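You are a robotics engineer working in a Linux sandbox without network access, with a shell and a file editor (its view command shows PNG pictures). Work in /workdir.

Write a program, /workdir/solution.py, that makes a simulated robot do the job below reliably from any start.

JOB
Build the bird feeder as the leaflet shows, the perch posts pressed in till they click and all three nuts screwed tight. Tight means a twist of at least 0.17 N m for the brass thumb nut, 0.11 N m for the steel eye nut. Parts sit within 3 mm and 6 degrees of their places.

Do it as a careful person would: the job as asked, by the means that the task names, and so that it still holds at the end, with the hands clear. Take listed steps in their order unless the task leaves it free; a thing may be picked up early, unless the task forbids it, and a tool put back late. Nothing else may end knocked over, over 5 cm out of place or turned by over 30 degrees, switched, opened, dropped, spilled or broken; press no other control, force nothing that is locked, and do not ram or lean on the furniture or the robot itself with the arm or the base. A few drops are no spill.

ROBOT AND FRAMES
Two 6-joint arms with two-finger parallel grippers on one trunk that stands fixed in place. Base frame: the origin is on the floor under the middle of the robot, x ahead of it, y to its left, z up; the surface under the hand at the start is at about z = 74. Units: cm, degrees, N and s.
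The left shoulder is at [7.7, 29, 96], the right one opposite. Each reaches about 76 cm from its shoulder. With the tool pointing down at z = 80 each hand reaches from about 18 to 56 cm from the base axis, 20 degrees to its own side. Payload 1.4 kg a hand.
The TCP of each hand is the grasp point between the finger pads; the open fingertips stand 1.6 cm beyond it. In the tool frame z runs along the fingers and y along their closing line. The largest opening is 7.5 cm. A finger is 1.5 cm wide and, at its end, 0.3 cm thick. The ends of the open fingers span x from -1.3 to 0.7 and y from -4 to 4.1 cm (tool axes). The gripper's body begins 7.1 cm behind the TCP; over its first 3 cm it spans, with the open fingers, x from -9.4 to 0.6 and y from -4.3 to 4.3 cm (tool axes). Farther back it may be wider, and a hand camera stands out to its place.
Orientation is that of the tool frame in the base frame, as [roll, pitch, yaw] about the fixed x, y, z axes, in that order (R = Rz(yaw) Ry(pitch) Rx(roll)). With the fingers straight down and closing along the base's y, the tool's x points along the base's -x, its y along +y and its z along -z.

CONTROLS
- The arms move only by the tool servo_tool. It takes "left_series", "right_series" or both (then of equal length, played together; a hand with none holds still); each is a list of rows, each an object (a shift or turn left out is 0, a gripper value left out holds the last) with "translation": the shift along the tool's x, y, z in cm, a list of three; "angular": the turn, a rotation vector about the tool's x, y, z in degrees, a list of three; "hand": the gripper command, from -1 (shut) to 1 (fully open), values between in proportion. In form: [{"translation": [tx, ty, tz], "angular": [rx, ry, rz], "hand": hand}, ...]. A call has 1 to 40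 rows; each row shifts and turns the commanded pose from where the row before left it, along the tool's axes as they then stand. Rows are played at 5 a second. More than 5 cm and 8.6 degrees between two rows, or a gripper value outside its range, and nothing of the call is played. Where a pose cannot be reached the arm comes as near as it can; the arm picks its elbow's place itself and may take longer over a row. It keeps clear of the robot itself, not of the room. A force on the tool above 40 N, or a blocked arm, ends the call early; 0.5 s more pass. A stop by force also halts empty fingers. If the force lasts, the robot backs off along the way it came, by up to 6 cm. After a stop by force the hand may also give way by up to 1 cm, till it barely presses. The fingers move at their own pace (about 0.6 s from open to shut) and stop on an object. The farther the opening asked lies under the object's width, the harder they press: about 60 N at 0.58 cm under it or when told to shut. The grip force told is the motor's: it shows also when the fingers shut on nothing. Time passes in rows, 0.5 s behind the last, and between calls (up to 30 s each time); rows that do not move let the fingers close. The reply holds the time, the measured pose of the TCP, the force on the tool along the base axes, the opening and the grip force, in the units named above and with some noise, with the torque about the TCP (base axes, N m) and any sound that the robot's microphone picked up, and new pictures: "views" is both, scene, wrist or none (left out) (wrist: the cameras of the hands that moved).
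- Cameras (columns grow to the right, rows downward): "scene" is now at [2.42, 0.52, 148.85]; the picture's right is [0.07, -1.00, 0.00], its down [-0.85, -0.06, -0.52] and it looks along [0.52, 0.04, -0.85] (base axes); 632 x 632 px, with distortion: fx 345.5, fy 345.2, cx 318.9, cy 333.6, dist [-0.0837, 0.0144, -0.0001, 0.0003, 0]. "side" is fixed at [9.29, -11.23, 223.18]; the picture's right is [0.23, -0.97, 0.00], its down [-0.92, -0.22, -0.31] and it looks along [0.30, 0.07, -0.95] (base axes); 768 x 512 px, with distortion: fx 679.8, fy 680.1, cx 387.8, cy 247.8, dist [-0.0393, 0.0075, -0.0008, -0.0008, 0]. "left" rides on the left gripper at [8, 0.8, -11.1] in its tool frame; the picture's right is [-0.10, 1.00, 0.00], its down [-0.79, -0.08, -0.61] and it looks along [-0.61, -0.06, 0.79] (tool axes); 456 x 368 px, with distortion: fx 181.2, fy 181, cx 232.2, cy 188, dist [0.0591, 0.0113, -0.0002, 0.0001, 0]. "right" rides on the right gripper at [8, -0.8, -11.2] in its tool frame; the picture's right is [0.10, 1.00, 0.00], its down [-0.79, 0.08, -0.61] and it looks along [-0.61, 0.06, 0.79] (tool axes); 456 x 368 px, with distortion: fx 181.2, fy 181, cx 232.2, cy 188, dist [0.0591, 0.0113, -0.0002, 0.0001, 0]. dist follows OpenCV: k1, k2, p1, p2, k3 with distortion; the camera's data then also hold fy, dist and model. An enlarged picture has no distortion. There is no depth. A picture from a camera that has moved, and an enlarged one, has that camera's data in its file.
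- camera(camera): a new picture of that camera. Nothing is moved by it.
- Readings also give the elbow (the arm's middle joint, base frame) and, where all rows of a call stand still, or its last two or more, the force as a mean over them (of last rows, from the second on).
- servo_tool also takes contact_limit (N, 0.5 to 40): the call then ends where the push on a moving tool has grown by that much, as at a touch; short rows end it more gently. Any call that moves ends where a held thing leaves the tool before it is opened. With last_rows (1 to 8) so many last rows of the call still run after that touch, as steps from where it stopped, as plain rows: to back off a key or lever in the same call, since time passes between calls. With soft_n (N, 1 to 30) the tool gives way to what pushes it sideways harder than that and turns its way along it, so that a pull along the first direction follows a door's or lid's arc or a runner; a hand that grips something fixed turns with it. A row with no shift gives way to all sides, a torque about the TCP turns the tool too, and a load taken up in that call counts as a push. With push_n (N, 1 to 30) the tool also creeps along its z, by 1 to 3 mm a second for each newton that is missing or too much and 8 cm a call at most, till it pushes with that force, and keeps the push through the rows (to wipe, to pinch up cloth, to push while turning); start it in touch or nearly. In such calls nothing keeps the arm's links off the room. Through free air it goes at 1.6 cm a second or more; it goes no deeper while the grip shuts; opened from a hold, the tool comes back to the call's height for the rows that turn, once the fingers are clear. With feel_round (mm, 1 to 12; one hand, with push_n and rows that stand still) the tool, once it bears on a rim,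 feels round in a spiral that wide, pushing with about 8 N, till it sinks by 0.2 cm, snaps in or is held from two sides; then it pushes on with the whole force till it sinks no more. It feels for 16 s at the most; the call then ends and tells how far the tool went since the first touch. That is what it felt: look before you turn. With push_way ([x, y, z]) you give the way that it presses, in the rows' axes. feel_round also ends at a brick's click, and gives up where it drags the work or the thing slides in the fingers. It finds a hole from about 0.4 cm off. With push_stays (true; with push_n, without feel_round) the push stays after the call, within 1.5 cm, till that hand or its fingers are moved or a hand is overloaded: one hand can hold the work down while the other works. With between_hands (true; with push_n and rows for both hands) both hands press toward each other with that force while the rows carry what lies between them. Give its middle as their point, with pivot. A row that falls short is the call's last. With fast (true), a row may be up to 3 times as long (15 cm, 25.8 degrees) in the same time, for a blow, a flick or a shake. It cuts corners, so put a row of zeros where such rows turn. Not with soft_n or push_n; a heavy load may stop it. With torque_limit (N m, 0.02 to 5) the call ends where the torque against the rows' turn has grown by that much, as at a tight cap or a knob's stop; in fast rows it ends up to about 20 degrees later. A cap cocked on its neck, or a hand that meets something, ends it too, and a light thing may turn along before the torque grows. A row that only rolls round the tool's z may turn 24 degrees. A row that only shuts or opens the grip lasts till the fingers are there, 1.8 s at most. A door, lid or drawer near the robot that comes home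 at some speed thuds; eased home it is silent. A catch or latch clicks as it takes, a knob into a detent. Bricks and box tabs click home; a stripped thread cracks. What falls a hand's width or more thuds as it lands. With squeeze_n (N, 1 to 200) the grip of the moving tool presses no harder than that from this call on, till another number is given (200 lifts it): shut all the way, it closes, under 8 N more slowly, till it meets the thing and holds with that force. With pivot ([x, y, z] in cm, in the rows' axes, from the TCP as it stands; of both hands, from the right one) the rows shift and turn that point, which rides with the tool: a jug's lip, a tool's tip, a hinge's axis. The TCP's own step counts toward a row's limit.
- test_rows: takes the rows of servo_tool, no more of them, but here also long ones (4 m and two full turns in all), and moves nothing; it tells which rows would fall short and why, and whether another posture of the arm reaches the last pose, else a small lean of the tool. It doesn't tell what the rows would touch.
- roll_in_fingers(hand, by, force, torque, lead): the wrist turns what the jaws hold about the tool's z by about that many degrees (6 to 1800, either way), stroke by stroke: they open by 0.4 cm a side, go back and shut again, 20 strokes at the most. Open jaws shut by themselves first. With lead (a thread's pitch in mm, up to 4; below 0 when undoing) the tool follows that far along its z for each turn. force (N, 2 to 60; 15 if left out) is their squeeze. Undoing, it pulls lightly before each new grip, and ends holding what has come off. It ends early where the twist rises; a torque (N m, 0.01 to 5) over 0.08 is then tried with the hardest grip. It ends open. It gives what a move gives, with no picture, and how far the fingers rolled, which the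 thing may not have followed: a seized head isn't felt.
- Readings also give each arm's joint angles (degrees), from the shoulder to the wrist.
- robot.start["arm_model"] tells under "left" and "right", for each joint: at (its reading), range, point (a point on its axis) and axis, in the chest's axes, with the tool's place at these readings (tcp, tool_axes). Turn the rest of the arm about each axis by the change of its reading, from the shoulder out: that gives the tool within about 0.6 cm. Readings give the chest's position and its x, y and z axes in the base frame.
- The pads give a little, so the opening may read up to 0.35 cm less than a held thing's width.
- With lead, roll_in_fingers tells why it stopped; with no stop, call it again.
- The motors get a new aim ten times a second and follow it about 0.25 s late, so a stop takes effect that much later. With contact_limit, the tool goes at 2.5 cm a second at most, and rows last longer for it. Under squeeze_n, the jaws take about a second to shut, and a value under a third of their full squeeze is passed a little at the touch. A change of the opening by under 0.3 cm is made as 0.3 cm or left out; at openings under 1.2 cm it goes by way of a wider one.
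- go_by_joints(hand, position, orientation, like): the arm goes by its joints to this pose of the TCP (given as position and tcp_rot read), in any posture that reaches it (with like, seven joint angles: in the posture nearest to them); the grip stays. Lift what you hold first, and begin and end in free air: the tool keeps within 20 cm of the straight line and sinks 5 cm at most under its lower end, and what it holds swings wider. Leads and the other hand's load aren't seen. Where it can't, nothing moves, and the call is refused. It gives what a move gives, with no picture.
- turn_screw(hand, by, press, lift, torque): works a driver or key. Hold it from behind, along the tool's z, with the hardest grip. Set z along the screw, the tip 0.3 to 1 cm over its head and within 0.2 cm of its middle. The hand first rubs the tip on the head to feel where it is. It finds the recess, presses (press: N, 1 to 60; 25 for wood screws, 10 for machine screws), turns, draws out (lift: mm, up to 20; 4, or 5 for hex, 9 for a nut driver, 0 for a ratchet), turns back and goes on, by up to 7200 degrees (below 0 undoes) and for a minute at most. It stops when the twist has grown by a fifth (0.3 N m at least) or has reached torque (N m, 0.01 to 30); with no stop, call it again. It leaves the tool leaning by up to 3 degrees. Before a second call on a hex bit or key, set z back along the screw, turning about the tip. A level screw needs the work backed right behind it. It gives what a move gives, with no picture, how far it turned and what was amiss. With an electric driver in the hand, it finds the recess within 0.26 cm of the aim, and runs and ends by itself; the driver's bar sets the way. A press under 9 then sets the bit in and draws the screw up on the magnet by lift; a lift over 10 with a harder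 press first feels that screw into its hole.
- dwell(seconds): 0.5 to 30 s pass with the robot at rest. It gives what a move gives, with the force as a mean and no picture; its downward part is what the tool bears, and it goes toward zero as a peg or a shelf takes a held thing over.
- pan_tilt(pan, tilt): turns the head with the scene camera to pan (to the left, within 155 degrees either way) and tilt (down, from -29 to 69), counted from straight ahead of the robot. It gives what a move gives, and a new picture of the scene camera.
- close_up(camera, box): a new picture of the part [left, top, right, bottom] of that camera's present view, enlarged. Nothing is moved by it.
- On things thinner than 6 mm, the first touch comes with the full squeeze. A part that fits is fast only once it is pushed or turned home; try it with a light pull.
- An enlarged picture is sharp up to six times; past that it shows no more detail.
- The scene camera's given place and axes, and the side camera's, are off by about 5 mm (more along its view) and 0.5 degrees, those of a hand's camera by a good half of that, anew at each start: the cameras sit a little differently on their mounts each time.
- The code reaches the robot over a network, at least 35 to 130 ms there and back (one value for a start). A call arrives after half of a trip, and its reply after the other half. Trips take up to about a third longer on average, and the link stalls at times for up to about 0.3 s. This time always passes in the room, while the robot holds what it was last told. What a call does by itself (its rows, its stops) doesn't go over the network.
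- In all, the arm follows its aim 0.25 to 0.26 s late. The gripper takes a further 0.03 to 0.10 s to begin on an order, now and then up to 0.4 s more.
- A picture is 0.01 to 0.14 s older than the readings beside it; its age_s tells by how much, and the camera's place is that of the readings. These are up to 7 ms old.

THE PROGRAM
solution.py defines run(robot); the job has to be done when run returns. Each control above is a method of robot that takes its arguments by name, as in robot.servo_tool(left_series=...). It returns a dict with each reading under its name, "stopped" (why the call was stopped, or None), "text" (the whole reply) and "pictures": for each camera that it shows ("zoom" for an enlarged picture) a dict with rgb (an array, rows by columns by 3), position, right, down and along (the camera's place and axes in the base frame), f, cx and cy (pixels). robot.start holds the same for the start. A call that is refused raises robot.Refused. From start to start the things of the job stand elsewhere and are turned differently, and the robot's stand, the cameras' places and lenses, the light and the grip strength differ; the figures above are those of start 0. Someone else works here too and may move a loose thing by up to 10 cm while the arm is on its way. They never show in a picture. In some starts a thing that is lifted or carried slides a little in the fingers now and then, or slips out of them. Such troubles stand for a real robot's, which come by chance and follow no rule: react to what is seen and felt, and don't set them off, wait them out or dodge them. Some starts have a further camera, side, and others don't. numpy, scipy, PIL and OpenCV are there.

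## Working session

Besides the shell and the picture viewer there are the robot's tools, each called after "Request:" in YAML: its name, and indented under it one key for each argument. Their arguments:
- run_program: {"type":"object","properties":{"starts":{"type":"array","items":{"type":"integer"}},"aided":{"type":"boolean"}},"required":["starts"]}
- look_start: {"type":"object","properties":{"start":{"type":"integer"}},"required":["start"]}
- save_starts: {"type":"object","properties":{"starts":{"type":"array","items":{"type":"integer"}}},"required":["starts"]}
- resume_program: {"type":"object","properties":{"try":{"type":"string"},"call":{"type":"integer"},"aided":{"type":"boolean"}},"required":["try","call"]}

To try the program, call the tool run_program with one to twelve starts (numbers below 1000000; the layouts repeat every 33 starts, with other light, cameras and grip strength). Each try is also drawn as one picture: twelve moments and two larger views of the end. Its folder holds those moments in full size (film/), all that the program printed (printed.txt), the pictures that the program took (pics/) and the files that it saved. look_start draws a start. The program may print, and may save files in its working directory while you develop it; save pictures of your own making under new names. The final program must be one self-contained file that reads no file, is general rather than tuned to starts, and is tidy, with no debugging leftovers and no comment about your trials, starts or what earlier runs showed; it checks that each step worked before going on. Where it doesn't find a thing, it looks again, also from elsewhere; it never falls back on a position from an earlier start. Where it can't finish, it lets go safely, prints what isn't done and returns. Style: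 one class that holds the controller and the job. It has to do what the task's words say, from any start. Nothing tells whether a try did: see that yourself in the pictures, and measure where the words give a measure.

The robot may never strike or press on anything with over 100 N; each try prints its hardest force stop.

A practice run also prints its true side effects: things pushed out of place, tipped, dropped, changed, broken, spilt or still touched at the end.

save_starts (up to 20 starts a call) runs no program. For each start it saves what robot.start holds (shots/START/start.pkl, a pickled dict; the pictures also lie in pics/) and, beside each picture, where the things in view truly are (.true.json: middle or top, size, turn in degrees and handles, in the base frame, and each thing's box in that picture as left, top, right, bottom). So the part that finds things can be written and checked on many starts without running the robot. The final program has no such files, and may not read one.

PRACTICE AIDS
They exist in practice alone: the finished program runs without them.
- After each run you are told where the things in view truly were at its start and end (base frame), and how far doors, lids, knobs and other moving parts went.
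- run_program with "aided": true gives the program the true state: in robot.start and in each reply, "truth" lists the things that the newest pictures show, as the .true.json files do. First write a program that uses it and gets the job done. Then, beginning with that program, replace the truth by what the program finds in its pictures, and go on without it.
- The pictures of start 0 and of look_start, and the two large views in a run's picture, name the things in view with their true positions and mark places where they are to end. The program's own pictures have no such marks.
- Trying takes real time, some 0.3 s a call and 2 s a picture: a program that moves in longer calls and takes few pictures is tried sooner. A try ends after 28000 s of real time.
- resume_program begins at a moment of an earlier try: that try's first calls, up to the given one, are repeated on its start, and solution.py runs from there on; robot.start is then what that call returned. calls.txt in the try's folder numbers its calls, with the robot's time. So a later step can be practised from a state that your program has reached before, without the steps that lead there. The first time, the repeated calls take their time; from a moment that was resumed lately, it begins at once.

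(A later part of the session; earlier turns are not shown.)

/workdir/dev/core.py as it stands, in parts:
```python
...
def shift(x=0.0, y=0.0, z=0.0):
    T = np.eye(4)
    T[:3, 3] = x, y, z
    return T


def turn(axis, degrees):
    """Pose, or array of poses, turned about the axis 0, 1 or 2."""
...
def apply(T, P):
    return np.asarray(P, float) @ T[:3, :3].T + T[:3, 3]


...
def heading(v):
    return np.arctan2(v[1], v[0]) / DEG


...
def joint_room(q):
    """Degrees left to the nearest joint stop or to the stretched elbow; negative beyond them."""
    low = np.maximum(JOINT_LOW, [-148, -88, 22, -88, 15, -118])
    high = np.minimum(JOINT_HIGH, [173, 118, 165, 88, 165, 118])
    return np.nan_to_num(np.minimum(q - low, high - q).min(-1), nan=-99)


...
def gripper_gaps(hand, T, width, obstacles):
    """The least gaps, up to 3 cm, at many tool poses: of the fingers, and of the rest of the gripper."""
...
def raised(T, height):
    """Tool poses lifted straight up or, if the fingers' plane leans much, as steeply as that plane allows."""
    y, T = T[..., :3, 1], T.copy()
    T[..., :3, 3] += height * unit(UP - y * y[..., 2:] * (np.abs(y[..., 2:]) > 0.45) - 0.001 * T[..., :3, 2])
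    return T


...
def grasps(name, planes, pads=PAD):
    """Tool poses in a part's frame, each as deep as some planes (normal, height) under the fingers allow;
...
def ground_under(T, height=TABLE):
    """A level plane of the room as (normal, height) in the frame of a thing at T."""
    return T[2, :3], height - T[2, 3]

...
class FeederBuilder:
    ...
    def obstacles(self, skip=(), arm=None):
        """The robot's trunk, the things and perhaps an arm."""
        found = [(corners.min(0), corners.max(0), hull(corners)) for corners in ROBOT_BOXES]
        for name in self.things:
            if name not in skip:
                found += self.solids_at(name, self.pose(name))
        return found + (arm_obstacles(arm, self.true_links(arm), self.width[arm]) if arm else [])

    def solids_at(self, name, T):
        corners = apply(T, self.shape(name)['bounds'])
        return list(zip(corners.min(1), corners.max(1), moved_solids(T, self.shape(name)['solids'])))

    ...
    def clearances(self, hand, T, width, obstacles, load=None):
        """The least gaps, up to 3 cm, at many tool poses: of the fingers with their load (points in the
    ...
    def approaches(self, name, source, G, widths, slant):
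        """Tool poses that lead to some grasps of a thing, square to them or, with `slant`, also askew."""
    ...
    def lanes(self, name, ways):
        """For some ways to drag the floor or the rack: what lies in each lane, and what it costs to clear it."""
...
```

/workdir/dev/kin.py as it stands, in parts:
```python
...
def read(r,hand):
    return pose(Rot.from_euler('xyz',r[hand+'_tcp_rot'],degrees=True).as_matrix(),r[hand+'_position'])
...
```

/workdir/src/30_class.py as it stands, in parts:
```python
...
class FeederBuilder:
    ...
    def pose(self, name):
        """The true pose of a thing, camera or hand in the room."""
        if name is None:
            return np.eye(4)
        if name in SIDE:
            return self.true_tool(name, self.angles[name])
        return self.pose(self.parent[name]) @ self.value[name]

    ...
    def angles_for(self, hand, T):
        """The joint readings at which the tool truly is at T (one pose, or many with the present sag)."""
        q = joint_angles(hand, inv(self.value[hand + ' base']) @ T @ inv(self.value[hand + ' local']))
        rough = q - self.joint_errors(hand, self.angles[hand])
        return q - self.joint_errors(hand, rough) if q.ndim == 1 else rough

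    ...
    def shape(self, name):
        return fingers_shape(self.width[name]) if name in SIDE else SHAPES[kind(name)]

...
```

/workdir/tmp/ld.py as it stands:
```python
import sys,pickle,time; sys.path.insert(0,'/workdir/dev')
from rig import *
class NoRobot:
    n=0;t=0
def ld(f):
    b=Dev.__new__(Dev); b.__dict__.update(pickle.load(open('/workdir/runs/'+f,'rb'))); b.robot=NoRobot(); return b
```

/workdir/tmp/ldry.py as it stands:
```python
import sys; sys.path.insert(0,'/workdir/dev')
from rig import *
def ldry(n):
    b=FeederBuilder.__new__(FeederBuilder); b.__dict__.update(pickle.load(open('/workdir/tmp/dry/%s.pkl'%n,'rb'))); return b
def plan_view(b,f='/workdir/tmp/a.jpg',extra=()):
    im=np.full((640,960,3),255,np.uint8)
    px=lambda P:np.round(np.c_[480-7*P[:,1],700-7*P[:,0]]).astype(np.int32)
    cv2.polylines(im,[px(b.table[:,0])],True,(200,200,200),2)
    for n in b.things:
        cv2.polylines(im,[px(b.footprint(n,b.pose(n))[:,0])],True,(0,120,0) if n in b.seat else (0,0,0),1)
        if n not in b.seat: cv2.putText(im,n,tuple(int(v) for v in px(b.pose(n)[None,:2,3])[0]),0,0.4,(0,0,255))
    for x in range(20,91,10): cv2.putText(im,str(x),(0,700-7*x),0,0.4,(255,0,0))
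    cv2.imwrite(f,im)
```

Request:
run_program:
  starts: [5,12,6,1]

```text
start 5: the program ran to its end; ended at 39 s after 52 calls; force stops 0; side effects: none; picture: runs/034_start5/film.png
truly, at the start (base frame, cm): feeder floor middle [47.5, 5.5, 82.5], turned -94.0 degrees; seed wedge middle [32.3, 11.3, 75.8], turned -92.0 degrees; steel seed pan middle [31.8, -4.8, 74.9], turned -78.0 degrees; blue water cup middle [34.6, -15.7, 75.5], turned -123.0 degrees; perch rail middle [39.1, 35.9, 74.5], turned -86.0 degrees; hopper end middle [57.7, -18.2, 80.8], turned -90.0 degrees; clear hopper pane middle [54.9, -28.8, 78.4], turned -90.0 degrees; steel seed pan middle [40.1, -46.6, 74.9], turned -176.0 degrees; blue water cup middle [33.5, -25.7, 75.5], turned -39.0 degrees; perch rail middle [48.1, 39.1, 74.5], turned -86.0 degrees; hopper end middle [57.7, -39.4, 80.8], turned 90.0 degrees; clear hopper pane middle [60.5, -28.8, 78.4], turned -90.0 degrees; green feeder roof middle [59.9, 44.0, 76.7], turned 85.0 degrees; hanger bar middle [32.0, 29.9, 74.8], turned -83.0 degrees; green perch post middle [41.0, -26.3, 74.8], turned -9.0 degrees; green perch post middle [67.3, -11.3, 74.8], turned -8.0 degrees
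truly, at the end (base frame, cm): feeder floor middle [47.5, 5.5, 82.5], turned -94.0 degrees; seed wedge middle [32.3, 11.3, 75.8], turned -92.0 degrees; steel seed pan middle [31.8, -4.8, 74.9], turned -78.0 degrees; blue water cup middle [34.6, -15.7, 75.5], turned -123.0 degrees; perch rail middle [39.1, 35.9, 74.5], turned -86.0 degrees; hopper end middle [57.7, -18.2, 80.8], turned -90.0 degrees; clear hopper pane middle [54.9, -28.8, 78.4], turned -90.0 degrees; steel seed pan middle [40.1, -46.6, 74.9], turned -176.0 degrees; blue water cup middle [33.5, -25.7, 75.5], turned -39.0 degrees; perch rail middle [48.1, 39.1, 74.5], turned -86.0 degrees; hopper end middle [57.7, -39.4, 80.8], turned 90.0 degrees; clear hopper pane middle [60.5, -28.8, 78.4], turned -90.0 degrees; green feeder roof middle [59.9, 44.0, 76.7], turned 85.0 degrees; hanger bar middle [32.0, 29.9, 74.8], turned -83.0 degrees; green perch post middle [41.0, -26.3, 74.8], turned -9.0 degrees; green perch post middle [67.3, -11.3, 74.8], turned -8.0 degrees

start 12: the program ran to its end; ended at 68 s after 84 calls; force stops 0; side effects: none; picture: runs/034_start12/film.png
truly, at the start (base frame, cm): feeder floor middle [66.7, 10.4, 82.5], turned 92.0 degrees; seed wedge middle [47.4, 22.5, 75.8], turned -8.0 degrees; steel seed pan middle [46.0, 7.5, 74.9], turned 7.0 degrees; blue water cup middle [41.0, -28.1, 75.5], turned 178.0 degrees; perch rail middle [49.1, 38.3, 74.5], turned -97.0 degrees; hopper end middle [68.6, -11.2, 80.8], turned -89.0 degrees; clear hopper pane middle [66.0, -21.8, 78.4], turned -89.0 degrees; steel seed pan middle [47.2, -15.6, 74.9], turned 80.0 degrees; blue water cup middle [55.4, -36.4, 75.5], turned -92.0 degrees; perch rail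 middle [53.7, 39.5, 74.5], turned -90.0 degrees; hopper end middle [69.0, -32.3, 80.8], turned 91.0 degrees; clear hopper pane middle [71.6, -21.7, 78.4], turned -89.0 degrees; green feeder roof middle [64.4, 47.2, 76.7], turned 89.0 degrees; hanger bar middle [42.2, 40.2, 74.8], turned -101.0 degrees; green perch post middle [79.0, -38.6, 74.8], turned 162.0 degrees; green perch post middle [48.2, -6.2, 74.8], turned -178.0 degrees
truly, at the end (base frame, cm): feeder floor middle [66.7, 10.4, 82.5], turned 92.0 degrees; seed wedge middle [47.4, 22.5, 75.8], turned -8.0 degrees; steel seed pan middle [46.0, 7.5, 74.9], turned 7.0 degrees; blue water cup middle [41.0, -28.1, 75.5], turned 178.0 degrees; perch rail middle [49.1, 38.3, 74.5], turned -97.0 degrees; hopper end middle [68.6, -11.2, 80.8], turned -89.0 degrees; clear hopper pane middle [66.0, -21.8, 78.4], turned -89.0 degrees; steel seed pan middle [47.2, -15.6, 74.9], turned 80.0 degrees; blue water cup middle [55.4, -36.4, 75.5], turned -92.0 degrees; perch rail middle [53.7, 39.5, 74.5], turned -90.0 degrees; hopper end middle [69.0, -32.3, 80.8], turned 91.0 degrees; clear hopper pane middle [71.6, -21.7, 78.4], turned -89.0 degrees; green feeder roof middle [65.6, 52.7, 76.7], turned 88.0 degrees; hanger bar middle [42.2, 40.2, 74.8], turned -101.0 degrees; green perch post middle [79.0, -38.6, 74.8], turned 162.0 degrees; green perch post middle [48.2, -6.2, 74.8], turned -178.0 degrees

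start 6: the program ran to its end; ended at 130 s after 115 calls; force stops 0; side effects: none; picture: runs/034_start6/film.png
truly, at the start (base frame, cm): feeder floor middle [53.0, 3.0, 82.5], turned -90.0 degrees; seed wedge middle [38.7, 15.2, 75.8], turned -76.0 degrees; steel seed pan middle [37.1, -5.8, 74.9], turned -90.0 degrees; blue water cup middle [37.2, -42.9, 75.5], turned 157.0 degrees; perch rail middle [43.7, 34.8, 74.5], turned 88.0 degrees; hopper end middle [64.8, -18.3, 80.8], turned -88.0 degrees; clear hopper pane middle [62.4, -29.0, 78.4], turned -88.0 degrees; steel seed pan middle [34.5, -23.1, 74.9], turned -92.0 degrees; blue water cup middle [44.4, -31.3, 75.5], turned 157.0 degrees; perch rail middle [54.8, 31.9, 74.5], turned -83.0 degrees; hopper end middle [65.6, -39.5, 80.8], turned 92.0 degrees; clear hopper pane middle [68.0, -28.8, 78.4], turned -88.0 degrees; green feeder roof middle [71.7, 40.8, 76.7], turned -20.0 degrees; hanger bar middle [36.6, 41.5, 74.8], turned 100.0 degrees; green perch post middle [45.1, -16.5, 74.8], turned 32.0 degrees; green perch post middle [56.0, -49.1, 74.8], turned 111.0 degrees
truly, at the end (base frame, cm): feeder floor middle [53.0, 3.0, 82.5], turned -90.0 degrees; seed wedge middle [38.7, 15.2, 75.8], turned -76.0 degrees; steel seed pan middle [37.1, -5.8, 74.9], turned -90.0 degrees; blue water cup middle [37.2, -42.9, 75.5], turned 157.0 degrees; perch rail middle [43.7, 34.8, 74.5], turned 88.0 degrees; hopper end middle [64.8, -18.3, 80.8], turned -88.0 degrees; clear hopper pane middle [62.4, -29.0, 78.4], turned -88.0 degrees; steel seed pan middle [34.5, -23.1, 74.9], turned -92.0 degrees; blue water cup middle [44.4, -31.3, 75.5], turned 157.0 degrees; perch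 rail middle [54.8, 31.9, 74.5], turned -83.0 degrees; hopper end middle [65.6, -39.5, 80.8], turned 92.0 degrees; clear hopper pane middle [68.0, -28.8, 78.4], turned -88.0 degrees; green feeder roof middle [68.2, 34.6, 76.7], turned -21.0 degrees; hanger bar middle [36.6, 41.5, 74.8], turned 100.0 degrees; green perch post middle [45.1, -16.5, 74.8], turned 32.0 degrees; green perch post middle [56.0, -49.1, 74.8], turned 111.0 degrees

start 1: the program ran to its end; ended at 59 s after 73 calls; force stops 0; side effects: none; picture: runs/034_start1/film.png
truly, at the start (base frame, cm): feeder floor middle [37.6, 0.6, 82.5], turned -91.0 degrees; seed wedge middle [17.8, 12.9, 75.8], turned -93.0 degrees; steel seed pan middle [22.5, -10.3, 74.9], turned -100.0 degrees; blue water cup middle [30.8, -48.1, 75.5], turned 59.0 degrees; perch rail middle [29.7, 31.5, 74.5], turned -92.0 degrees; hopper end middle [47.1, -22.7, 80.8], turned -89.0 degrees; clear hopper pane middle [44.4, -33.3, 78.4], turned -89.0 degrees; steel seed pan middle [24.1, -24.0, 74.9], turned -71.0 degrees; blue water cup middle [27.8, -39.6, 75.5], turned 51.0 degrees; perch rail middle [38.3, 34.6, 74.5], turned -98.0 degrees; hopper end middle [47.4, -43.9, 80.8], turned 91.0 degrees; clear hopper pane middle [50.0, -33.3, 78.4], turned -89.0 degrees; green feeder roof middle [60.7, 27.7, 76.7], turned 68.0 degrees; hanger bar middle [24.1, 23.0, 74.8], turned -96.0 degrees; green perch post middle [56.0, -6.4, 74.8], turned 33.0 degrees; green perch post middle [19.1, -47.4, 74.8], turned 57.0 degrees
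truly, at the end (base frame, cm): feeder floor middle [37.6, 0.6, 82.5], turned -91.0 degrees; seed wedge middle [17.8, 12.9, 75.8], turned -93.0 degrees; steel seed pan middle [22.5, -10.3, 74.9], turned -100.0 degrees; blue water cup middle [30.8, -48.1, 75.5], turned 59.0 degrees; perch rail middle [29.7, 31.5, 74.5], turned -92.0 degrees; hopper end middle [47.1, -22.7, 80.8], turned -89.0 degrees; clear hopper pane middle [44.4, -33.3, 78.4], turned -89.0 degrees; steel seed pan middle [24.1, -24.0, 74.9], turned -71.0 degrees; blue water cup middle [27.8, -39.6, 75.5], turned 51.0 degrees; perch rail middle [38.3, 34.6, 74.5], turned -98.0 degrees; hopper end middle [47.4, -43.9, 80.8], turned 91.0 degrees; clear hopper pane middle [50.0, -33.3, 78.4], turned -89.0 degrees; green feeder roof middle [60.7, 27.7, 76.7], turned 68.0 degrees; hanger bar middle [24.1, 23.0, 74.8], turned -96.0 degrees; green perch post middle [56.0, -6.4, 74.8], turned 33.0 degrees; green perch post middle [19.1, -47.4, 74.8], turned 57.0 degrees
```

```bash
cd /workdir; for s in 5 12 6 1; do echo == $s; grep -vE "^\s+\[|^\s+off|^SNAP|confirm" runs/034_start$s/out.txt | cut -c1-330 | tail -22; done; cat tmp/dry_bg.txt
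```

```text
== 5
missing []
{'roof': (99, array([59.31, 44.51])), 'post 4': (np.float64(3.7), array([ 65.14, -46.22])), 'eye': (99, array([ 77.8 , -16.59]))}
RAKE eye None
#43 36s SETBACK there is no place to put eye [('set_aside', 2665)]
missing []
#52 36s SETBACK there is no place to put eye [('set_aside', 2665)]
Traceback (most recent call last):
  File "solution.py", line 22, in run
    b.persist(b.set_aside,n,tries=2)
    ~~~~~~~~~^^^^^^^^^^^^^^^^^^^^^^^
  File "/workdir/dev/core.py", line 2890, in persist
    raise Trouble(last)
core.Trouble: there is no place to put eye

== 12
    ~~~~^^^^^^^^^^^^
  File "/workdir/dev/core.py", line 2731, in rake
    self.travel(hand, tool(3), 0)
    ~~~~~~~~~~~^^^^^^^^^^^^^^^^^^
  File "/workdir/dev/core.py", line 2079, in travel
    raise Trouble(f'the {hand} arm cannot reach a pose')
core.Trouble: the left arm cannot reach a pose

During handling of the above exception, another exception occurred:

Traceback (most recent call last):
  File "solution.py", line 20, in run
    b.persist(b.rake,n,m); print('NOW',b.pose(n)[:3,3],cost(n))
    ~~~~~~~~~^^^^^^^^^^^^
  File "/workdir/dev/core.py", line 2888, in persist
    self.note('setback', trouble)
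    ~~~~~~~~~^^^^^^^^^^^^^^^^^^^^
  File "/workdir/dev/rig.py", line 34, in note
    elif w[0]=='setback': print('#%d %.0fs SETBACK'%(s.robot.n,s.robot.t),w[1],[(f.name,f.lineno) for f in traceback.extract_tb(w[1].__traceback__)[1:]] if isinstance(w[1],Trouble) else traceback.format_exc()); s.bad=getattr(s,'bad',0)+1; s.snap('setback'); assert s.bad<s.most and s.setbacks<s.tries,'enough'
                                                                                                                                                                                                                                                                         ^^^^^^^^^^^^^^^^^^^^^^^^^^^^^^^^^^^
AssertionError: enough

== 6
#63 64s rake roof left 1.1574269165504518 [-5.46 -2.49  0.  ] 35.0
#72 80s pressed 0.65 [0.18 0.03 0.01] [-2.3, 0.7, 0.7]
#73 84s raked None [1.6, -0.7, 0.4]
missing []
NOW [68.9  35.74 73.9 ] 99
RAKE roof 0.7769269031515312
#84 91s rake roof left 0.7769269031515312 [-5.45 -2.52  0.  ] 28.0
#93 112s pressed 0.65 [ 0.41  0.14 -0.06] [1.0, -1.1, 2.0]
#94 115s raked None [4.2, 0.6, 0.8]
missing []
NOW [67.76 35.11 73.89] 99
#105 123s SETBACK there is no place to put roof [('set_aside', 2665)]
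missing []
#115 128s SETBACK there is no place to put roof [('set_aside', 2665)]
Traceback (most recent call last):
  File "solution.py", line 22, in run
    b.persist(b.set_aside,n,tries=2)
    ~~~~~~~~~^^^^^^^^^^^^^^^^^^^^^^^
  File "/workdir/dev/core.py", line 2890, in persist
    raise Trouble(last)
core.Trouble: there is no place to put roof

== 1
missing ['wedge']
missing ['wedge']
hunted; missing ['wedge']
hunted; missing []
{'roof': (99, array([60.38, 28.05])), 'eye': (np.float64(5.1), array([ 69.02, -34.12])), 'wedge': (99, array([17.44, 13.58]))}
RAKE wedge None
#62 45s SETBACK there is no place to put wedge [('set_aside', 2665)]
missing []
#73 58s SETBACK there is no place to put wedge [('set_aside', 2665)]
Traceback (most recent call last):
  File "solution.py", line 22, in run
    b.persist(b.set_aside,n,tries=2)
    ~~~~~~~~~^^^^^^^^^^^^^^^^^^^^^^^
  File "/workdir/dev/core.py", line 2890, in persist
    raise Trouble(last)
core.Trouble: there is no place to put wedge


START 16 [46. 3.]: drag floor [-10. 1. 0.] ; post 1 right 3.0 w1.6t5s0; post 4 right 3.5 w1.6t5s0; hunt cup 2; thumb 1 right 3.6 w2.5t0s0; calls 535 pics 485;
START 17 [47. 0.]: drag floor [-11. 1. 0.] ; post 1 right 3.5 w1.6t0s0; calls 512 pics 480;
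START 4 [49. 6.]: drag floor [-8. -1. 0.] ; post 4 right 8.5 w1.6t35s33; cup 1 right 0.3 w4.8t0s0; end 1 right 0.9 w1.8t15s0; thumb 2 right 4.9 w2.5t45s0; calls 527 pics 491;
```

```bash
cd /workdir && cat src/15_gripper.py | sed -n 1,140p; sed -n 1,45p src/40_plan.py; ls runs/034_start1/
```

```text
# The finger's section, from its tip up: z, the x of its slanted edge, and its thickness.
FINGER = np.array([(1.6, -0.8, 0.29), (0.0, -2.0, 0.58), (-1.05, -2.9, 0.76), (-4.3, -5.8, 2.17), (-6.3, -7.0, 2.7)])
FINGER_FRONT = 0.6
SIGHT = unit([-8, 0, 12])   # from the hand's camera to the fingertips
CARRIAGE = box((-9.4, 0.7), (-6.4, 6.4), (-8.8, -5.6))
FINGER_CORNERS = np.array([(x, y, z) for z, back, thick in FINGER for x in (FINGER_FRONT, back) for y in (0, thick)])
FINGER_SOLIDS = {s: np.array([hull(np.array([(x, s * y, z) for z, back, thick in FINGER[k:k + 3]
                                             for x in (FINGER_FRONT, back) for y in (0, thick)])) for k in (0, 2)])
                 for s in (1, -1)}


def fingers_shape(width=7.5):
    """The outline of the fingers as the hand's camera sees it."""
    edges = []
    for s in (1, -1):
        pad = np.array([(0.5, 0, 1.6), (-0.75, 0, 1.55), (-3.28, 0, -2)]) + [0, s * width / 2, 0]
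        back = np.array([(0.6, 0.29, 1.5), (0.57, 0.76, -1.05), (0.53, 2.17, -4.3)]) * [1, s, 1] + [0, s * width / 2, 0]
        for k in (0, 1):
            edges += line(pad[k], pad[k + 1], (0, -s, 0), (-k, 0.3 * s, 1), 0.15)
            edges += line(back[k], back[k + 1], (1, 0, 0), (-1, 0.3 * s, 0), 0.2)
        edges += line((0.6, s * (width / 2 + 0.06), 1.6), (0.6, s * (width / 2 + 0.22), 1.6), (1, 0, 0), UP, 0.04)
    return make_shape(edges, [box((-9.4, 0.6), (-4.3, 4.3), (-8.7, -7.1))])


def gripper_solids(width):
    """Fingers and their carriage in the tool frame, for what they hide."""
    reach = max(4.4, width / 2 + 2.7)
    return np.concatenate([moved_solids(shift(0, s * width / 2, 0), FINGER_SOLIDS[s]) for s in (1, -1)]
                          + [[hull(np.vstack([box((-9.4, 0.7), (-reach, reach), (-8.8, -6.1)), box((-9.4,), (-reach, reach), (-5.1,))]))]])


def finger_balls():
    """Both shut fingers as balls (x, y, z, radius) in the tool frame."""
    balls = []
    for z in (1.45, 0.9, 0.3, -0.4, -1.2, -2.1, -3.1, -4.2, -5.3):
        back, thick = (np.interp(-z, -FINGER[:, 0], FINGER[:, k]) for k in (1, 2))
        r = thick / 2
        for x in np.linspace(FINGER_FRONT - r, back + r, 3 + (z < 0) + (z < -1)):
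            balls += [(x, s * r, z, r) for s in (1, -1)]
    return np.array(balls)


FINGER_BALLS = finger_balls()
CARRIAGE_BALLS = np.array([(x, y, z, r) for x, z, r in [(x, -7.4, 1.2) for x in np.linspace(-8.3, -0.5, 6)] + [(-8.9, -5.7, 0.65)]
                           for y in np.linspace(-3.2, 3.2, 6)])
MOTOR_BALLS = {hand: np.array([(-4.4, 0, z, 3.0) for z in (-10.5, -12.5, -14.5)] + [(-7.5, y, -10.0, 1.3) for y in (-0.7, 0.7)]
                              + [(x, s * 0.065 * (x + 4.4), -12.3, 0.55) for x in np.arange(-1, 8, 0.9)]
                              + [(8.65, s * 0.85, -11.9, 1.55)]) for hand, s in SIDE.items()}


def carried(T, balls, sideways=None):
    """Where some balls are at each of many poses, perhaps shifted along the poses' y."""
    P = balls[:, :3] @ T[:, :3, :3].transpose(0, 2, 1) + T[:, None, :3, 3]
    return P if sideways is None else P + sideways[..., None] * T[:, None, :3, 1]


ARM_BALLS = {2: np.array([(0, 0, 0, 5.0)] + [(-6, 0, z, 4.2) for z in (5, 10, 15, 20)]),
             3: np.array([(0, 0, 0, 4.6), (-3.5, 0, 3, 3.8), (-5.5, 0, 7.4, 3.8), (-2, 0, 7.4, 3.8), (0.5, 0, 7.4, 3.4)]),
             1: np.array([(0, 0, 20, 4.6)])}


def arm_pieces(s):
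    """An arm as it looks from outside: convex pieces, each with the link that carries it."""
    beams = [(1, 0, 3, 3.6, 0, 24), (1, 0, 3.5, 4.4, 21, 29.5), (2, -4.7, 4.7, 4, -3, 5), (2, -6, 2.8, 3.3, 3, 21),
             (2, -6, 2.8, 3.8, 19, 27), (3, -5.5, 3.5, 3, 3, 10.5), (3, 0, 3, 3, -2, 10), (6, -4.4, 3.1, 3.1, -17, -8.5)]
    pieces = [(link, extrude(circle(1, corners=8) * [a, b] * 1.12 + [x, 0], low, high)) for link, x, a, b, low, high in beams]
    return pieces + [(6, box((-2, 8), (-0.45, 0.45), (-12.75, -11.85)) @ [[1, 0.065 * s, 0], [0, 1, 0], [0, 0, 1]] + [0, 0.29 * s, 0]),
                     (6, box((7.5, 9.8), (-1.1, 1.1), (-13.1, -10.8)) + [0, 0.85 * s, 0])]


ARM_PIECES = {hand: [(link, corners, hull(corners)) for link, corners in arm_pieces(s)] for hand, s in SIDE.items()}
PLATE = box((-20, 16.2), (-45, 45), (79.5, 86.2))    # the arms' mounting plate
PLATE_SOLID = np.array([hull(PLATE)])

ROBOT_BOXES = [PLATE + [0.6, 0, 0], box((-20, 6), (-9, 9), (86, 160))] + [box((0, 12), (24 * s, 36 * s), (86, 101)) for s in (1, -1)]
ROBOT_BOXES += [box((-50, 120), (68 * s, 90 * s), (0, 200)) for s in (1, -1)]    # the arms stay over the table
ARM_BOXES = {1: box((-6, 6), (-6.5, 6.5), (-6, 33)), 2: box((-11.5, 5), (-6, 6), (-6, 30)), 3: box((-10, 5), (-5, 5), (-5, 12))}
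HAND_BOX = box((-9.5, 10.3), (-6.5, 6.5), (-17, 1.6))
SWEEP = np.array([0.8, 0.8, 0.6, 0.4, 0.3, 0.2])   # cm that a degree of each joint moves the hand, at most


def gripper_obstacles(hand, T, width):
    """A gripper at some pose as obstacles: convex solids, each with the low and high corner of a box round it."""
    solids = list(gripper_solids(width)) + [solid for link, _, solid in ARM_PIECES[hand] if link == 6]
    return [(apply(T, HAND_BOX).min(0), apply(T, HAND_BOX).max(0), moved_solids(T, solid)) for solid in solids]


def arm_obstacles(hand, F, width):
    """A whole arm, with its links at F, as obstacles."""
    placed = [apply(F[link], corners) for link, corners in ARM_BOXES.items()]
    return [(corners.min(0), corners.max(0), hull(corners)) for corners in placed] + gripper_obstacles(hand, F[6], width)


def gripper_gaps(hand, T, width, obstacles):
    """The least gaps, up to 3 cm, at many tool poses: of the fingers, and of the rest of the gripper."""
    half = np.reshape(width, (-1, 1)) / 2
    fingers = carried(T, FINGER_BALLS, half * np.sign(FINGER_BALLS[:, 1]))
    carriage = carried(T, CARRIAGE_BALLS, np.maximum(half - 1.6, 0) * CARRIAGE_BALLS[:, 1] / 3.2)
    body = np.concatenate([carriage, carried(T, MOTOR_BALLS[hand])], 1)
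    return gaps(fingers, FINGER_BALLS[:, 3], obstacles), gaps(body, np.r_[CARRIAGE_BALLS[:, 3], MOTOR_BALLS[hand][:, 3]], obstacles)


def raised(T, height):
    """Tool poses lifted straight up or, if the fingers' plane leans much, as steeply as that plane allows."""
    y, T = T[..., :3, 1], T.copy()
    T[..., :3, 3] += height * unit(UP - y * y[..., 2:] * (np.abs(y[..., 2:]) > 0.45) - 0.001 * T[..., :3, 2])
    return T


def gaps(P, radii, obstacles):
    """For each row of ball centres, the least gap (up to 3 cm) to the table and to some obstacles."""
    least = np.minimum((P[..., 2] - radii).min(1) - TABLE, 3)
    low, high = (P - radii[:, None]).min(1) - 3, (P + radii[:, None]).max(1) + 3
    for a, b, planes in obstacles:
        rows = np.flatnonzero((low < b).all(1) & (high > a).all(1))
        if len(rows):
            near = np.maximum(a - P[rows], P[rows] - b).max(2) - radii
            i, j = np.nonzero(near < least[rows, None])
            depth = (P[rows[i], j] @ planes[:, :3].T + planes[:, 3]).max(1) - radii[j]
            np.minimum.at(least, rows[i], np.maximum(depth, near[i, j]))
    return least


def gaps_between(outlines, other, ways=np.zeros((1, 2))):
    """The gaps in plan between convex outlines and another one; the outlines may be swept along some ways."""
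    D = circle(1, corners=360).T
    return ((other @ D).min(0) - (outlines @ D).max(-2) - np.maximum(ways @ D, 0)).max(-1)


def cheapest_path(cost, first, last):
    """The cheapest way between two cells of a grid, as flat indices, or None."""
    cells = np.argwhere(cost < np.inf)
    flat = np.ravel_multi_index(cells.T, cost.shape)
    i, j = KDTree(cells).query_pairs(1.8, output_type='ndarray').T
    weights = np.linalg.norm(cells[i] - cells[j], axis=1) * (cost.flat[flat[i]] + cost.flat[flat[j]])
    total, before = dijkstra(csr_matrix((weights, (flat[i], flat[j])), (cost.size,) * 2), False, last, True)
    path = [first]
    while total[first] < np.inf and path[-1] != last:
        path.append(before[path[-1]])

    # ------------------------------------------------------------ keeping clear

    def obstacles(self, skip=(), arm=None):
        """The robot's trunk, the things and perhaps an arm."""
        found = [(corners.min(0), corners.max(0), hull(corners)) for corners in ROBOT_BOXES]
        for name in self.things:
            if name not in skip:
                found += self.solids_at(name, self.pose(name))
        return found + (arm_obstacles(arm, self.true_links(arm), self.width[arm]) if arm else [])

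    def solids_at(self, name, T):
        corners = apply(T, self.shape(name)['bounds'])
        return list(zip(corners.min(1), corners.max(1), moved_solids(T, self.shape(name)['solids'])))

    def links_at(self, hand, T):
        base = self.value[hand + ' base']
        return [base @ F for F in links(hand, np.nan_to_num(joint_angles(hand, inv(base) @ T)))]

    def clearances(self, hand, T, width, obstacles, load=None):
        """The least gaps, up to 3 cm, at many tool poses: of the fingers with their load (points in the
        tool frame), and of the rest of the arm."""
        F, (fingers, body) = self.links_at(hand, T), gripper_gaps(hand, T, width, obstacles)
        if load is not None:
            fingers = np.minimum(fingers, gaps(carried(T, load), np.zeros(len(load)), obstacles))
        arm = np.concatenate([carried(F[link], balls) for link, balls in ARM_BALLS.items()], 1)
        balls = np.vstack([CARRIAGE_BALLS, MOTOR_BALLS[hand]])
        own = (carried(T, balls) - F[1][:, None, :3, 3]) @ F[1][:, :3, :3]
        own[..., 2] -= np.clip(own[..., 2], 0, 26.4)
        to_upper_arm = (np.linalg.norm(own, axis=2) - balls[:, 3]).min(1) - 5.4
        return fingers, np.min([body, gaps(arm, np.vstack(list(ARM_BALLS.values()))[:, 3], obstacles), to_upper_arm], 0)

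    def tools_at(self, hand, Q):
        """True tool poses for many sets of readings, with the present sag."""
        return self.value[hand + ' base'] @ links(hand, Q + self.joint_errors(hand, self.angles[hand]))[-1]

    def leeway(self, hand, Q, ends, width, obstacles, load, margin):
        """For many sets of readings on a way between two ends: the gaps, and by how much they exceed what is
        needed.  That is some margin, but less near an end that is tight itself."""
        Q = np.vstack([ends, Q])
        T, room, out = self.tools_at(hand, Q), joint_room(Q), wrist_reach(Q)
        fine = (room > min(2, room[:2].min() - 0.1)) & (out > min(12, out[:2].min() - 0.1))
        gap = np.full(len(Q), -9.0)
        gap[fine] = np.minimum(*self.clearances(hand, T[fine], width, obstacles, load))
        away = np.linalg.norm(T[:, None, :3, 3] - T[:2, :3, 3], axis=2)
calls.txt
f0001.jpg
f0003.jpg
f0004.jpg
f0006.jpg
f0008.jpg
f0009.jpg
f0011.jpg
f0012.jpg
f0014.jpg
f0033.jpg
f0035.jpg
f0036.jpg
f0038.jpg
film
film.png
hunt60.jpg
hunt62.jpg
moves.txt
out.txt
pics
printed.txt
snap0045.pkl
snap0062.pkl
snap0073.pkl
solution.py
survey35.jpg
survey57.jpg
survey73.jpg
```

```bash
cd /workdir && cat > tmp/q3.py <<'E'
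exec(open('tmp/ldry.py').read()); exec(open('tmp/ld.py').read())
b=ld('034_start1/snap0073.pkl'); plan_view(b)
print(b.pose('wedge'))
E
python3 tmp/q3.py; python3 -c "
import cv2,numpy as np
a=cv2.imread('tmp/a.jpg'); h=cv2.imread('runs/034_start1/hunt62.jpg'); print(h.shape); h=cv2.resize(h,(int(h.shape[1]*640/h.shape[0]),640)); cv2.imwrite('tmp/a.jpg',np.hstack([a,h]))"; grep -n "def wedge\|wedge" src/10_shapes.py | head
```

```text
[[ 0.05 -1.    0.01 17.7 ]
 [ 1.    0.05  0.   13.22]
 [-0.    0.01  1.   74.01]
 [ 0.    0.    0.    1.  ]]
(373, 456, 3)
116:def wedge_shape(a=5.7, b=1.97, side=1.74, high=3.6):
242:SHAPES = dict(floor=floor_shape(), pan=pan_shape(), wedge=wedge_shape(), post=post_shape(), rail=rail_shape(),
252:RESTS = dict(pan=[(0, 0), (180, 0), (90, 0)], wedge=[(0, 0), (137, 0), (90, 0)], post=[(90, 0), (0, 0), (180, 0)],
```

View /workdir/tmp/a.jpg

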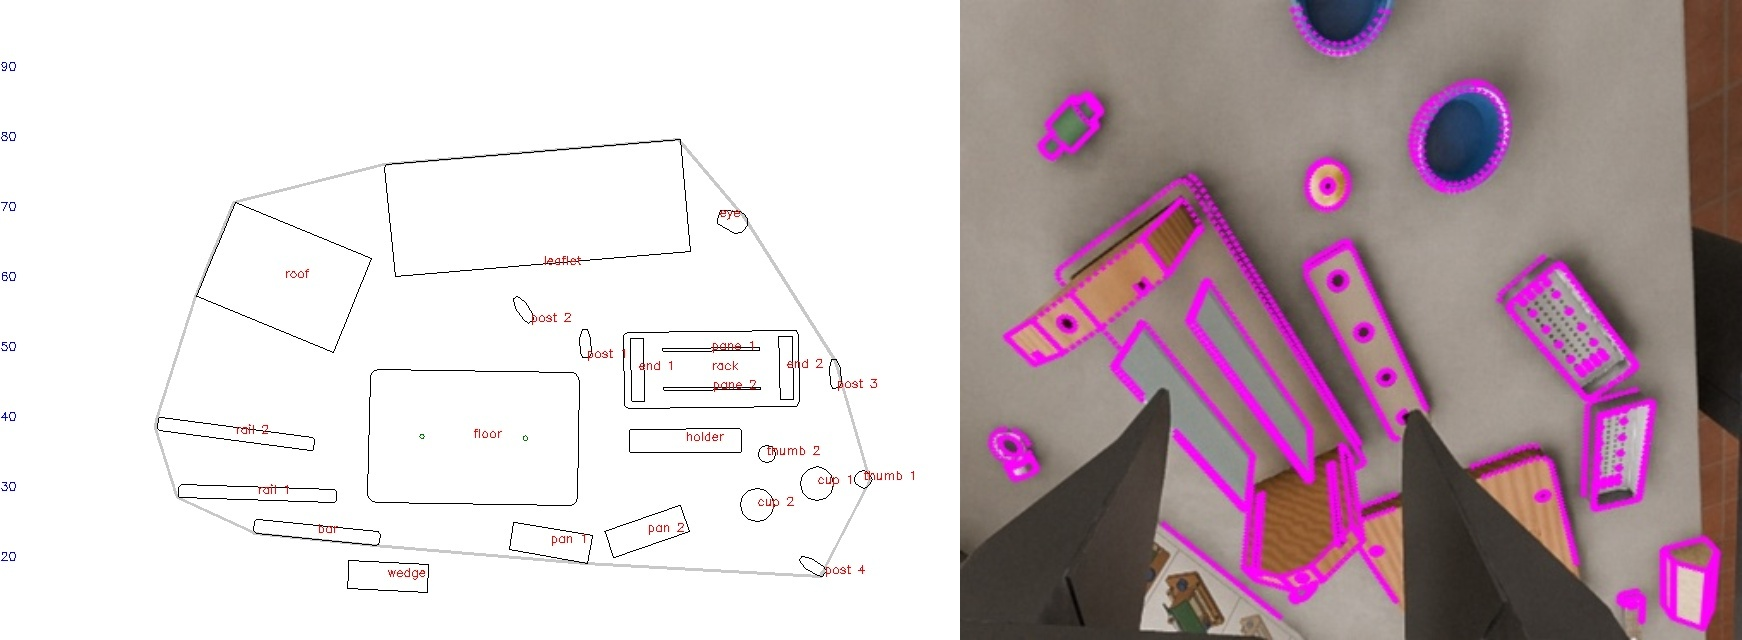

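```bash
cd /workdir && cat > tmp/q3.py <<'E'
exec(open('tmp/ldry.py').read()); exec(open('tmp/ld.py').read())
b=ld('034_start1/snap0073.pkl')
name='wedge'; src=b.pose(name)
G,widths,costs=grasps(name,[ground_under(src)])
T,op,extra=b.approaches(name,src,G,widths,True)
print(T.shape)
g,s=np.nonzero(extra<np.inf); T=T[g,s]; op=op[g,s]
for hand in SIDE:
    room=np.min([joint_room(b.angles_for(hand,raised(T,z))) for z in (0,4)],0); i=np.flatnonzero(room>1)
    res=np.array([b.clearances(hand,raised(T[i],z),op[i],b.obstacles()) for z in (0,1.5,4)]).min(0)
    k=np.argsort(-np.minimum(res[1],res[0]*5+.5))[:6]
    print(hand,len(i))
    for j in k: print(res[:,j],room[i[j]],G[g[i[j]]][:3,3],T[i[j]][:3,2],T[i[j]][:3,1],extra[g[i[j]],s[i[j]]])
# rake
T=b.pose(name); shape=b.shape(name); middle=apply(T,shape['middle'])
ways = 6 * turn(2, heading((38 - middle[0], -0.4 * middle[1])) + np.array([0, 25, -25, 50, -50]))[:, :3, 0]
print(ways,b.lanes(name,ways))
for u in (0,-3.5,3.5):
  spot=apply(T,(u,0,0))-[1.1,0,-1.8]
  for hand,s in SIDE.items():
    facing = shift(*spot) @ turn(2, heading(spot - [6, 30 * s, 0]) + np.arange(0, 360, 15))
    tools = facing[:, None, None] @ turn(1, np.arange(180, 105, -7))[:, None] @ turn(2, np.arange(0, 360, 15)) @ shift(0.1, 0, -1.5)
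    tools = shift(0, 0, shape['size'].min() + 1) @ tools[joint_room(b.angles_for(hand, tools)) > 3]
    for _ in range(7): tools[:, 2, 3] -= gripper_gaps(hand, tools, 0, b.solids_at(name, T))[0] - 0.15
    room=joint_room(b.angles_for(hand,shift(0,0,3)@tools))
    res=np.array([b.clearances(hand,shift(0,0,z)@tools,0,b.obstacles()) for z in (0,3)]).min(0)
    k=np.argsort(-np.where(room>3,res[1],-9))[:2]
    for j in k: print(u,hand,res[:,j],room[j],tools[j][:3,3],tools[j][:3,2],tools[j][:3,0])
E
python3 tmp/q3.py
```

```text
(350, 49, 4, 4)
left 7902
[-1.06 -2.29] 26.421472819632385 [5.25 0.   1.94] [-0.46 -0.63 -0.62] [-0.65  0.72 -0.25] 5.843288674284264
[-1.07 -2.41] 24.250359629702558 [5.25 0.   1.94] [-0.4  -0.7  -0.59] [-0.61  0.68 -0.4 ] 7.099925735720182
[-1.08 -2.17] 28.01740504493523 [4.05 0.   1.94] [-0.51 -0.58 -0.64] [-0.66  0.74 -0.13] 4.86590429316744
[-1.08 -2.17] 28.507292492689373 [5.25 0.   1.94] [-0.51 -0.58 -0.64] [-0.66  0.74 -0.13] 4.86590429316744
[-1.12 -1.29] 24.884672010743657 [5.19 0.   1.99] [-0.46 -0.54 -0.7 ] [-0.66  0.74 -0.13] 4.86590429316744
[-1.12 -2.29] 25.746504275669906 [4.05 0.   1.94] [-0.46 -0.63 -0.62] [-0.65  0.72 -0.25] 5.843288674284264
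right 5964
[-1.54 -1.86] 7.113840542965036 [-0.55  0.    1.94] [-0.51  0.57 -0.64] [ 0.74  0.67 -0.01] 3.748893571891069
[-1.58 -2.16] 7.394654872243919 [-0.55  0.    1.94] [-0.45  0.63 -0.64] [0.74 0.66 0.13] 4.86590429316744
[-1.61 -2.28] 7.929084213453109 [-0.55  0.    1.94] [-0.39  0.68 -0.62] [0.72 0.65 0.25] 5.843288674284264
[-1.61 -2.16] 9.736483213441886 [-2.55  0.    1.94] [-0.45  0.63 -0.64] [0.74 0.66 0.13] 4.86590429316744
[-1.63 -2.64] 8.991922350946666 [-0.77  0.    2.44] [-0.38  0.76 -0.53] [0.68 0.61 0.4 ] 7.099925735720182
[-1.63 -2.53] 7.764175210940479 [-0.77  0.    2.44] [-0.44  0.71 -0.56] [0.72 0.65 0.25] 5.843288674284264
[[ 5.81 -1.51  0.  ]
 [ 5.9   1.08  0.  ]
 [ 4.62 -3.83  0.  ]
 [ 4.89  3.47  0.  ]
 [ 2.57 -5.42  0.  ]] ([['bar'], ['bar'], ['bar'], ['bar'], ['bar']], array([3., 3., 3., 3., 3.]))
0 left [-0.56  2.76] 28.484381583822234 [17.63 13.97 78.44] [-0.7  -0.44 -0.56] [-0.23  0.88 -0.41]
0 left [-0.69  2.68] 29.449079483283334 [17.6  13.97 78.67] [-0.7  -0.44 -0.56] [-0.53  0.85  0.  ]
0 right [-0.55  3.  ] 10.481171835779065 [17.67 12.86 78.52] [-0.73  0.18 -0.66] [-0.24 -0.97 -0.  ]
0 right [-0.82  3.  ] 15.178840259267318 [17.21 13.24 79.31] [-0.47 -0.01 -0.88] [-0.88 -0.02  0.47]
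-3.5 left [-0.62  2.71] 12.506368256601462 [17.66  9.77 78.43] [-0.83  0.04 -0.56] [0.05 1.   0.  ]
-3.5 left [-1.01  2.57] 23.03696887745741 [17.05  9.23 79.27] [-0.48  0.31 -0.82] [-0.87 -0.28  0.41]
-3.5 right [-1.    2.93] 22.885264292779 [17.03  9.73 79.31] [-0.47 -0.   -0.88] [-0.88 -0.    0.47]
-3.5 right [-1.01  2.73] 34.44178369032169 [17.01  9.55 79.32] [-0.45  0.12 -0.88] [-0.89 -0.03  0.45]
3.5 left [-0.3  3. ] 13.195385949666857 [17.9  16.5  78.44] [-0.75  0.08 -0.66] [-0.1  -0.99 -0.  ]
3.5 left [-0.46  3.  ] 32.81235784830707 [17.77 17.27 78.72] [-0.69 -0.31 -0.66] [-0.41  0.91  0.  ]
3.5 right [-0.64  3.  ] 20.504284612352635 [17.38 16.55 79.32] [-0.46  0.11 -0.88] [-0.89 -0.06  0.45]
3.5 right [-0.33  3.  ] 16.946992490956543 [17.86 16.04 78.54] [-0.73  0.39 -0.56] [-0.16 -0.9  -0.41]
```

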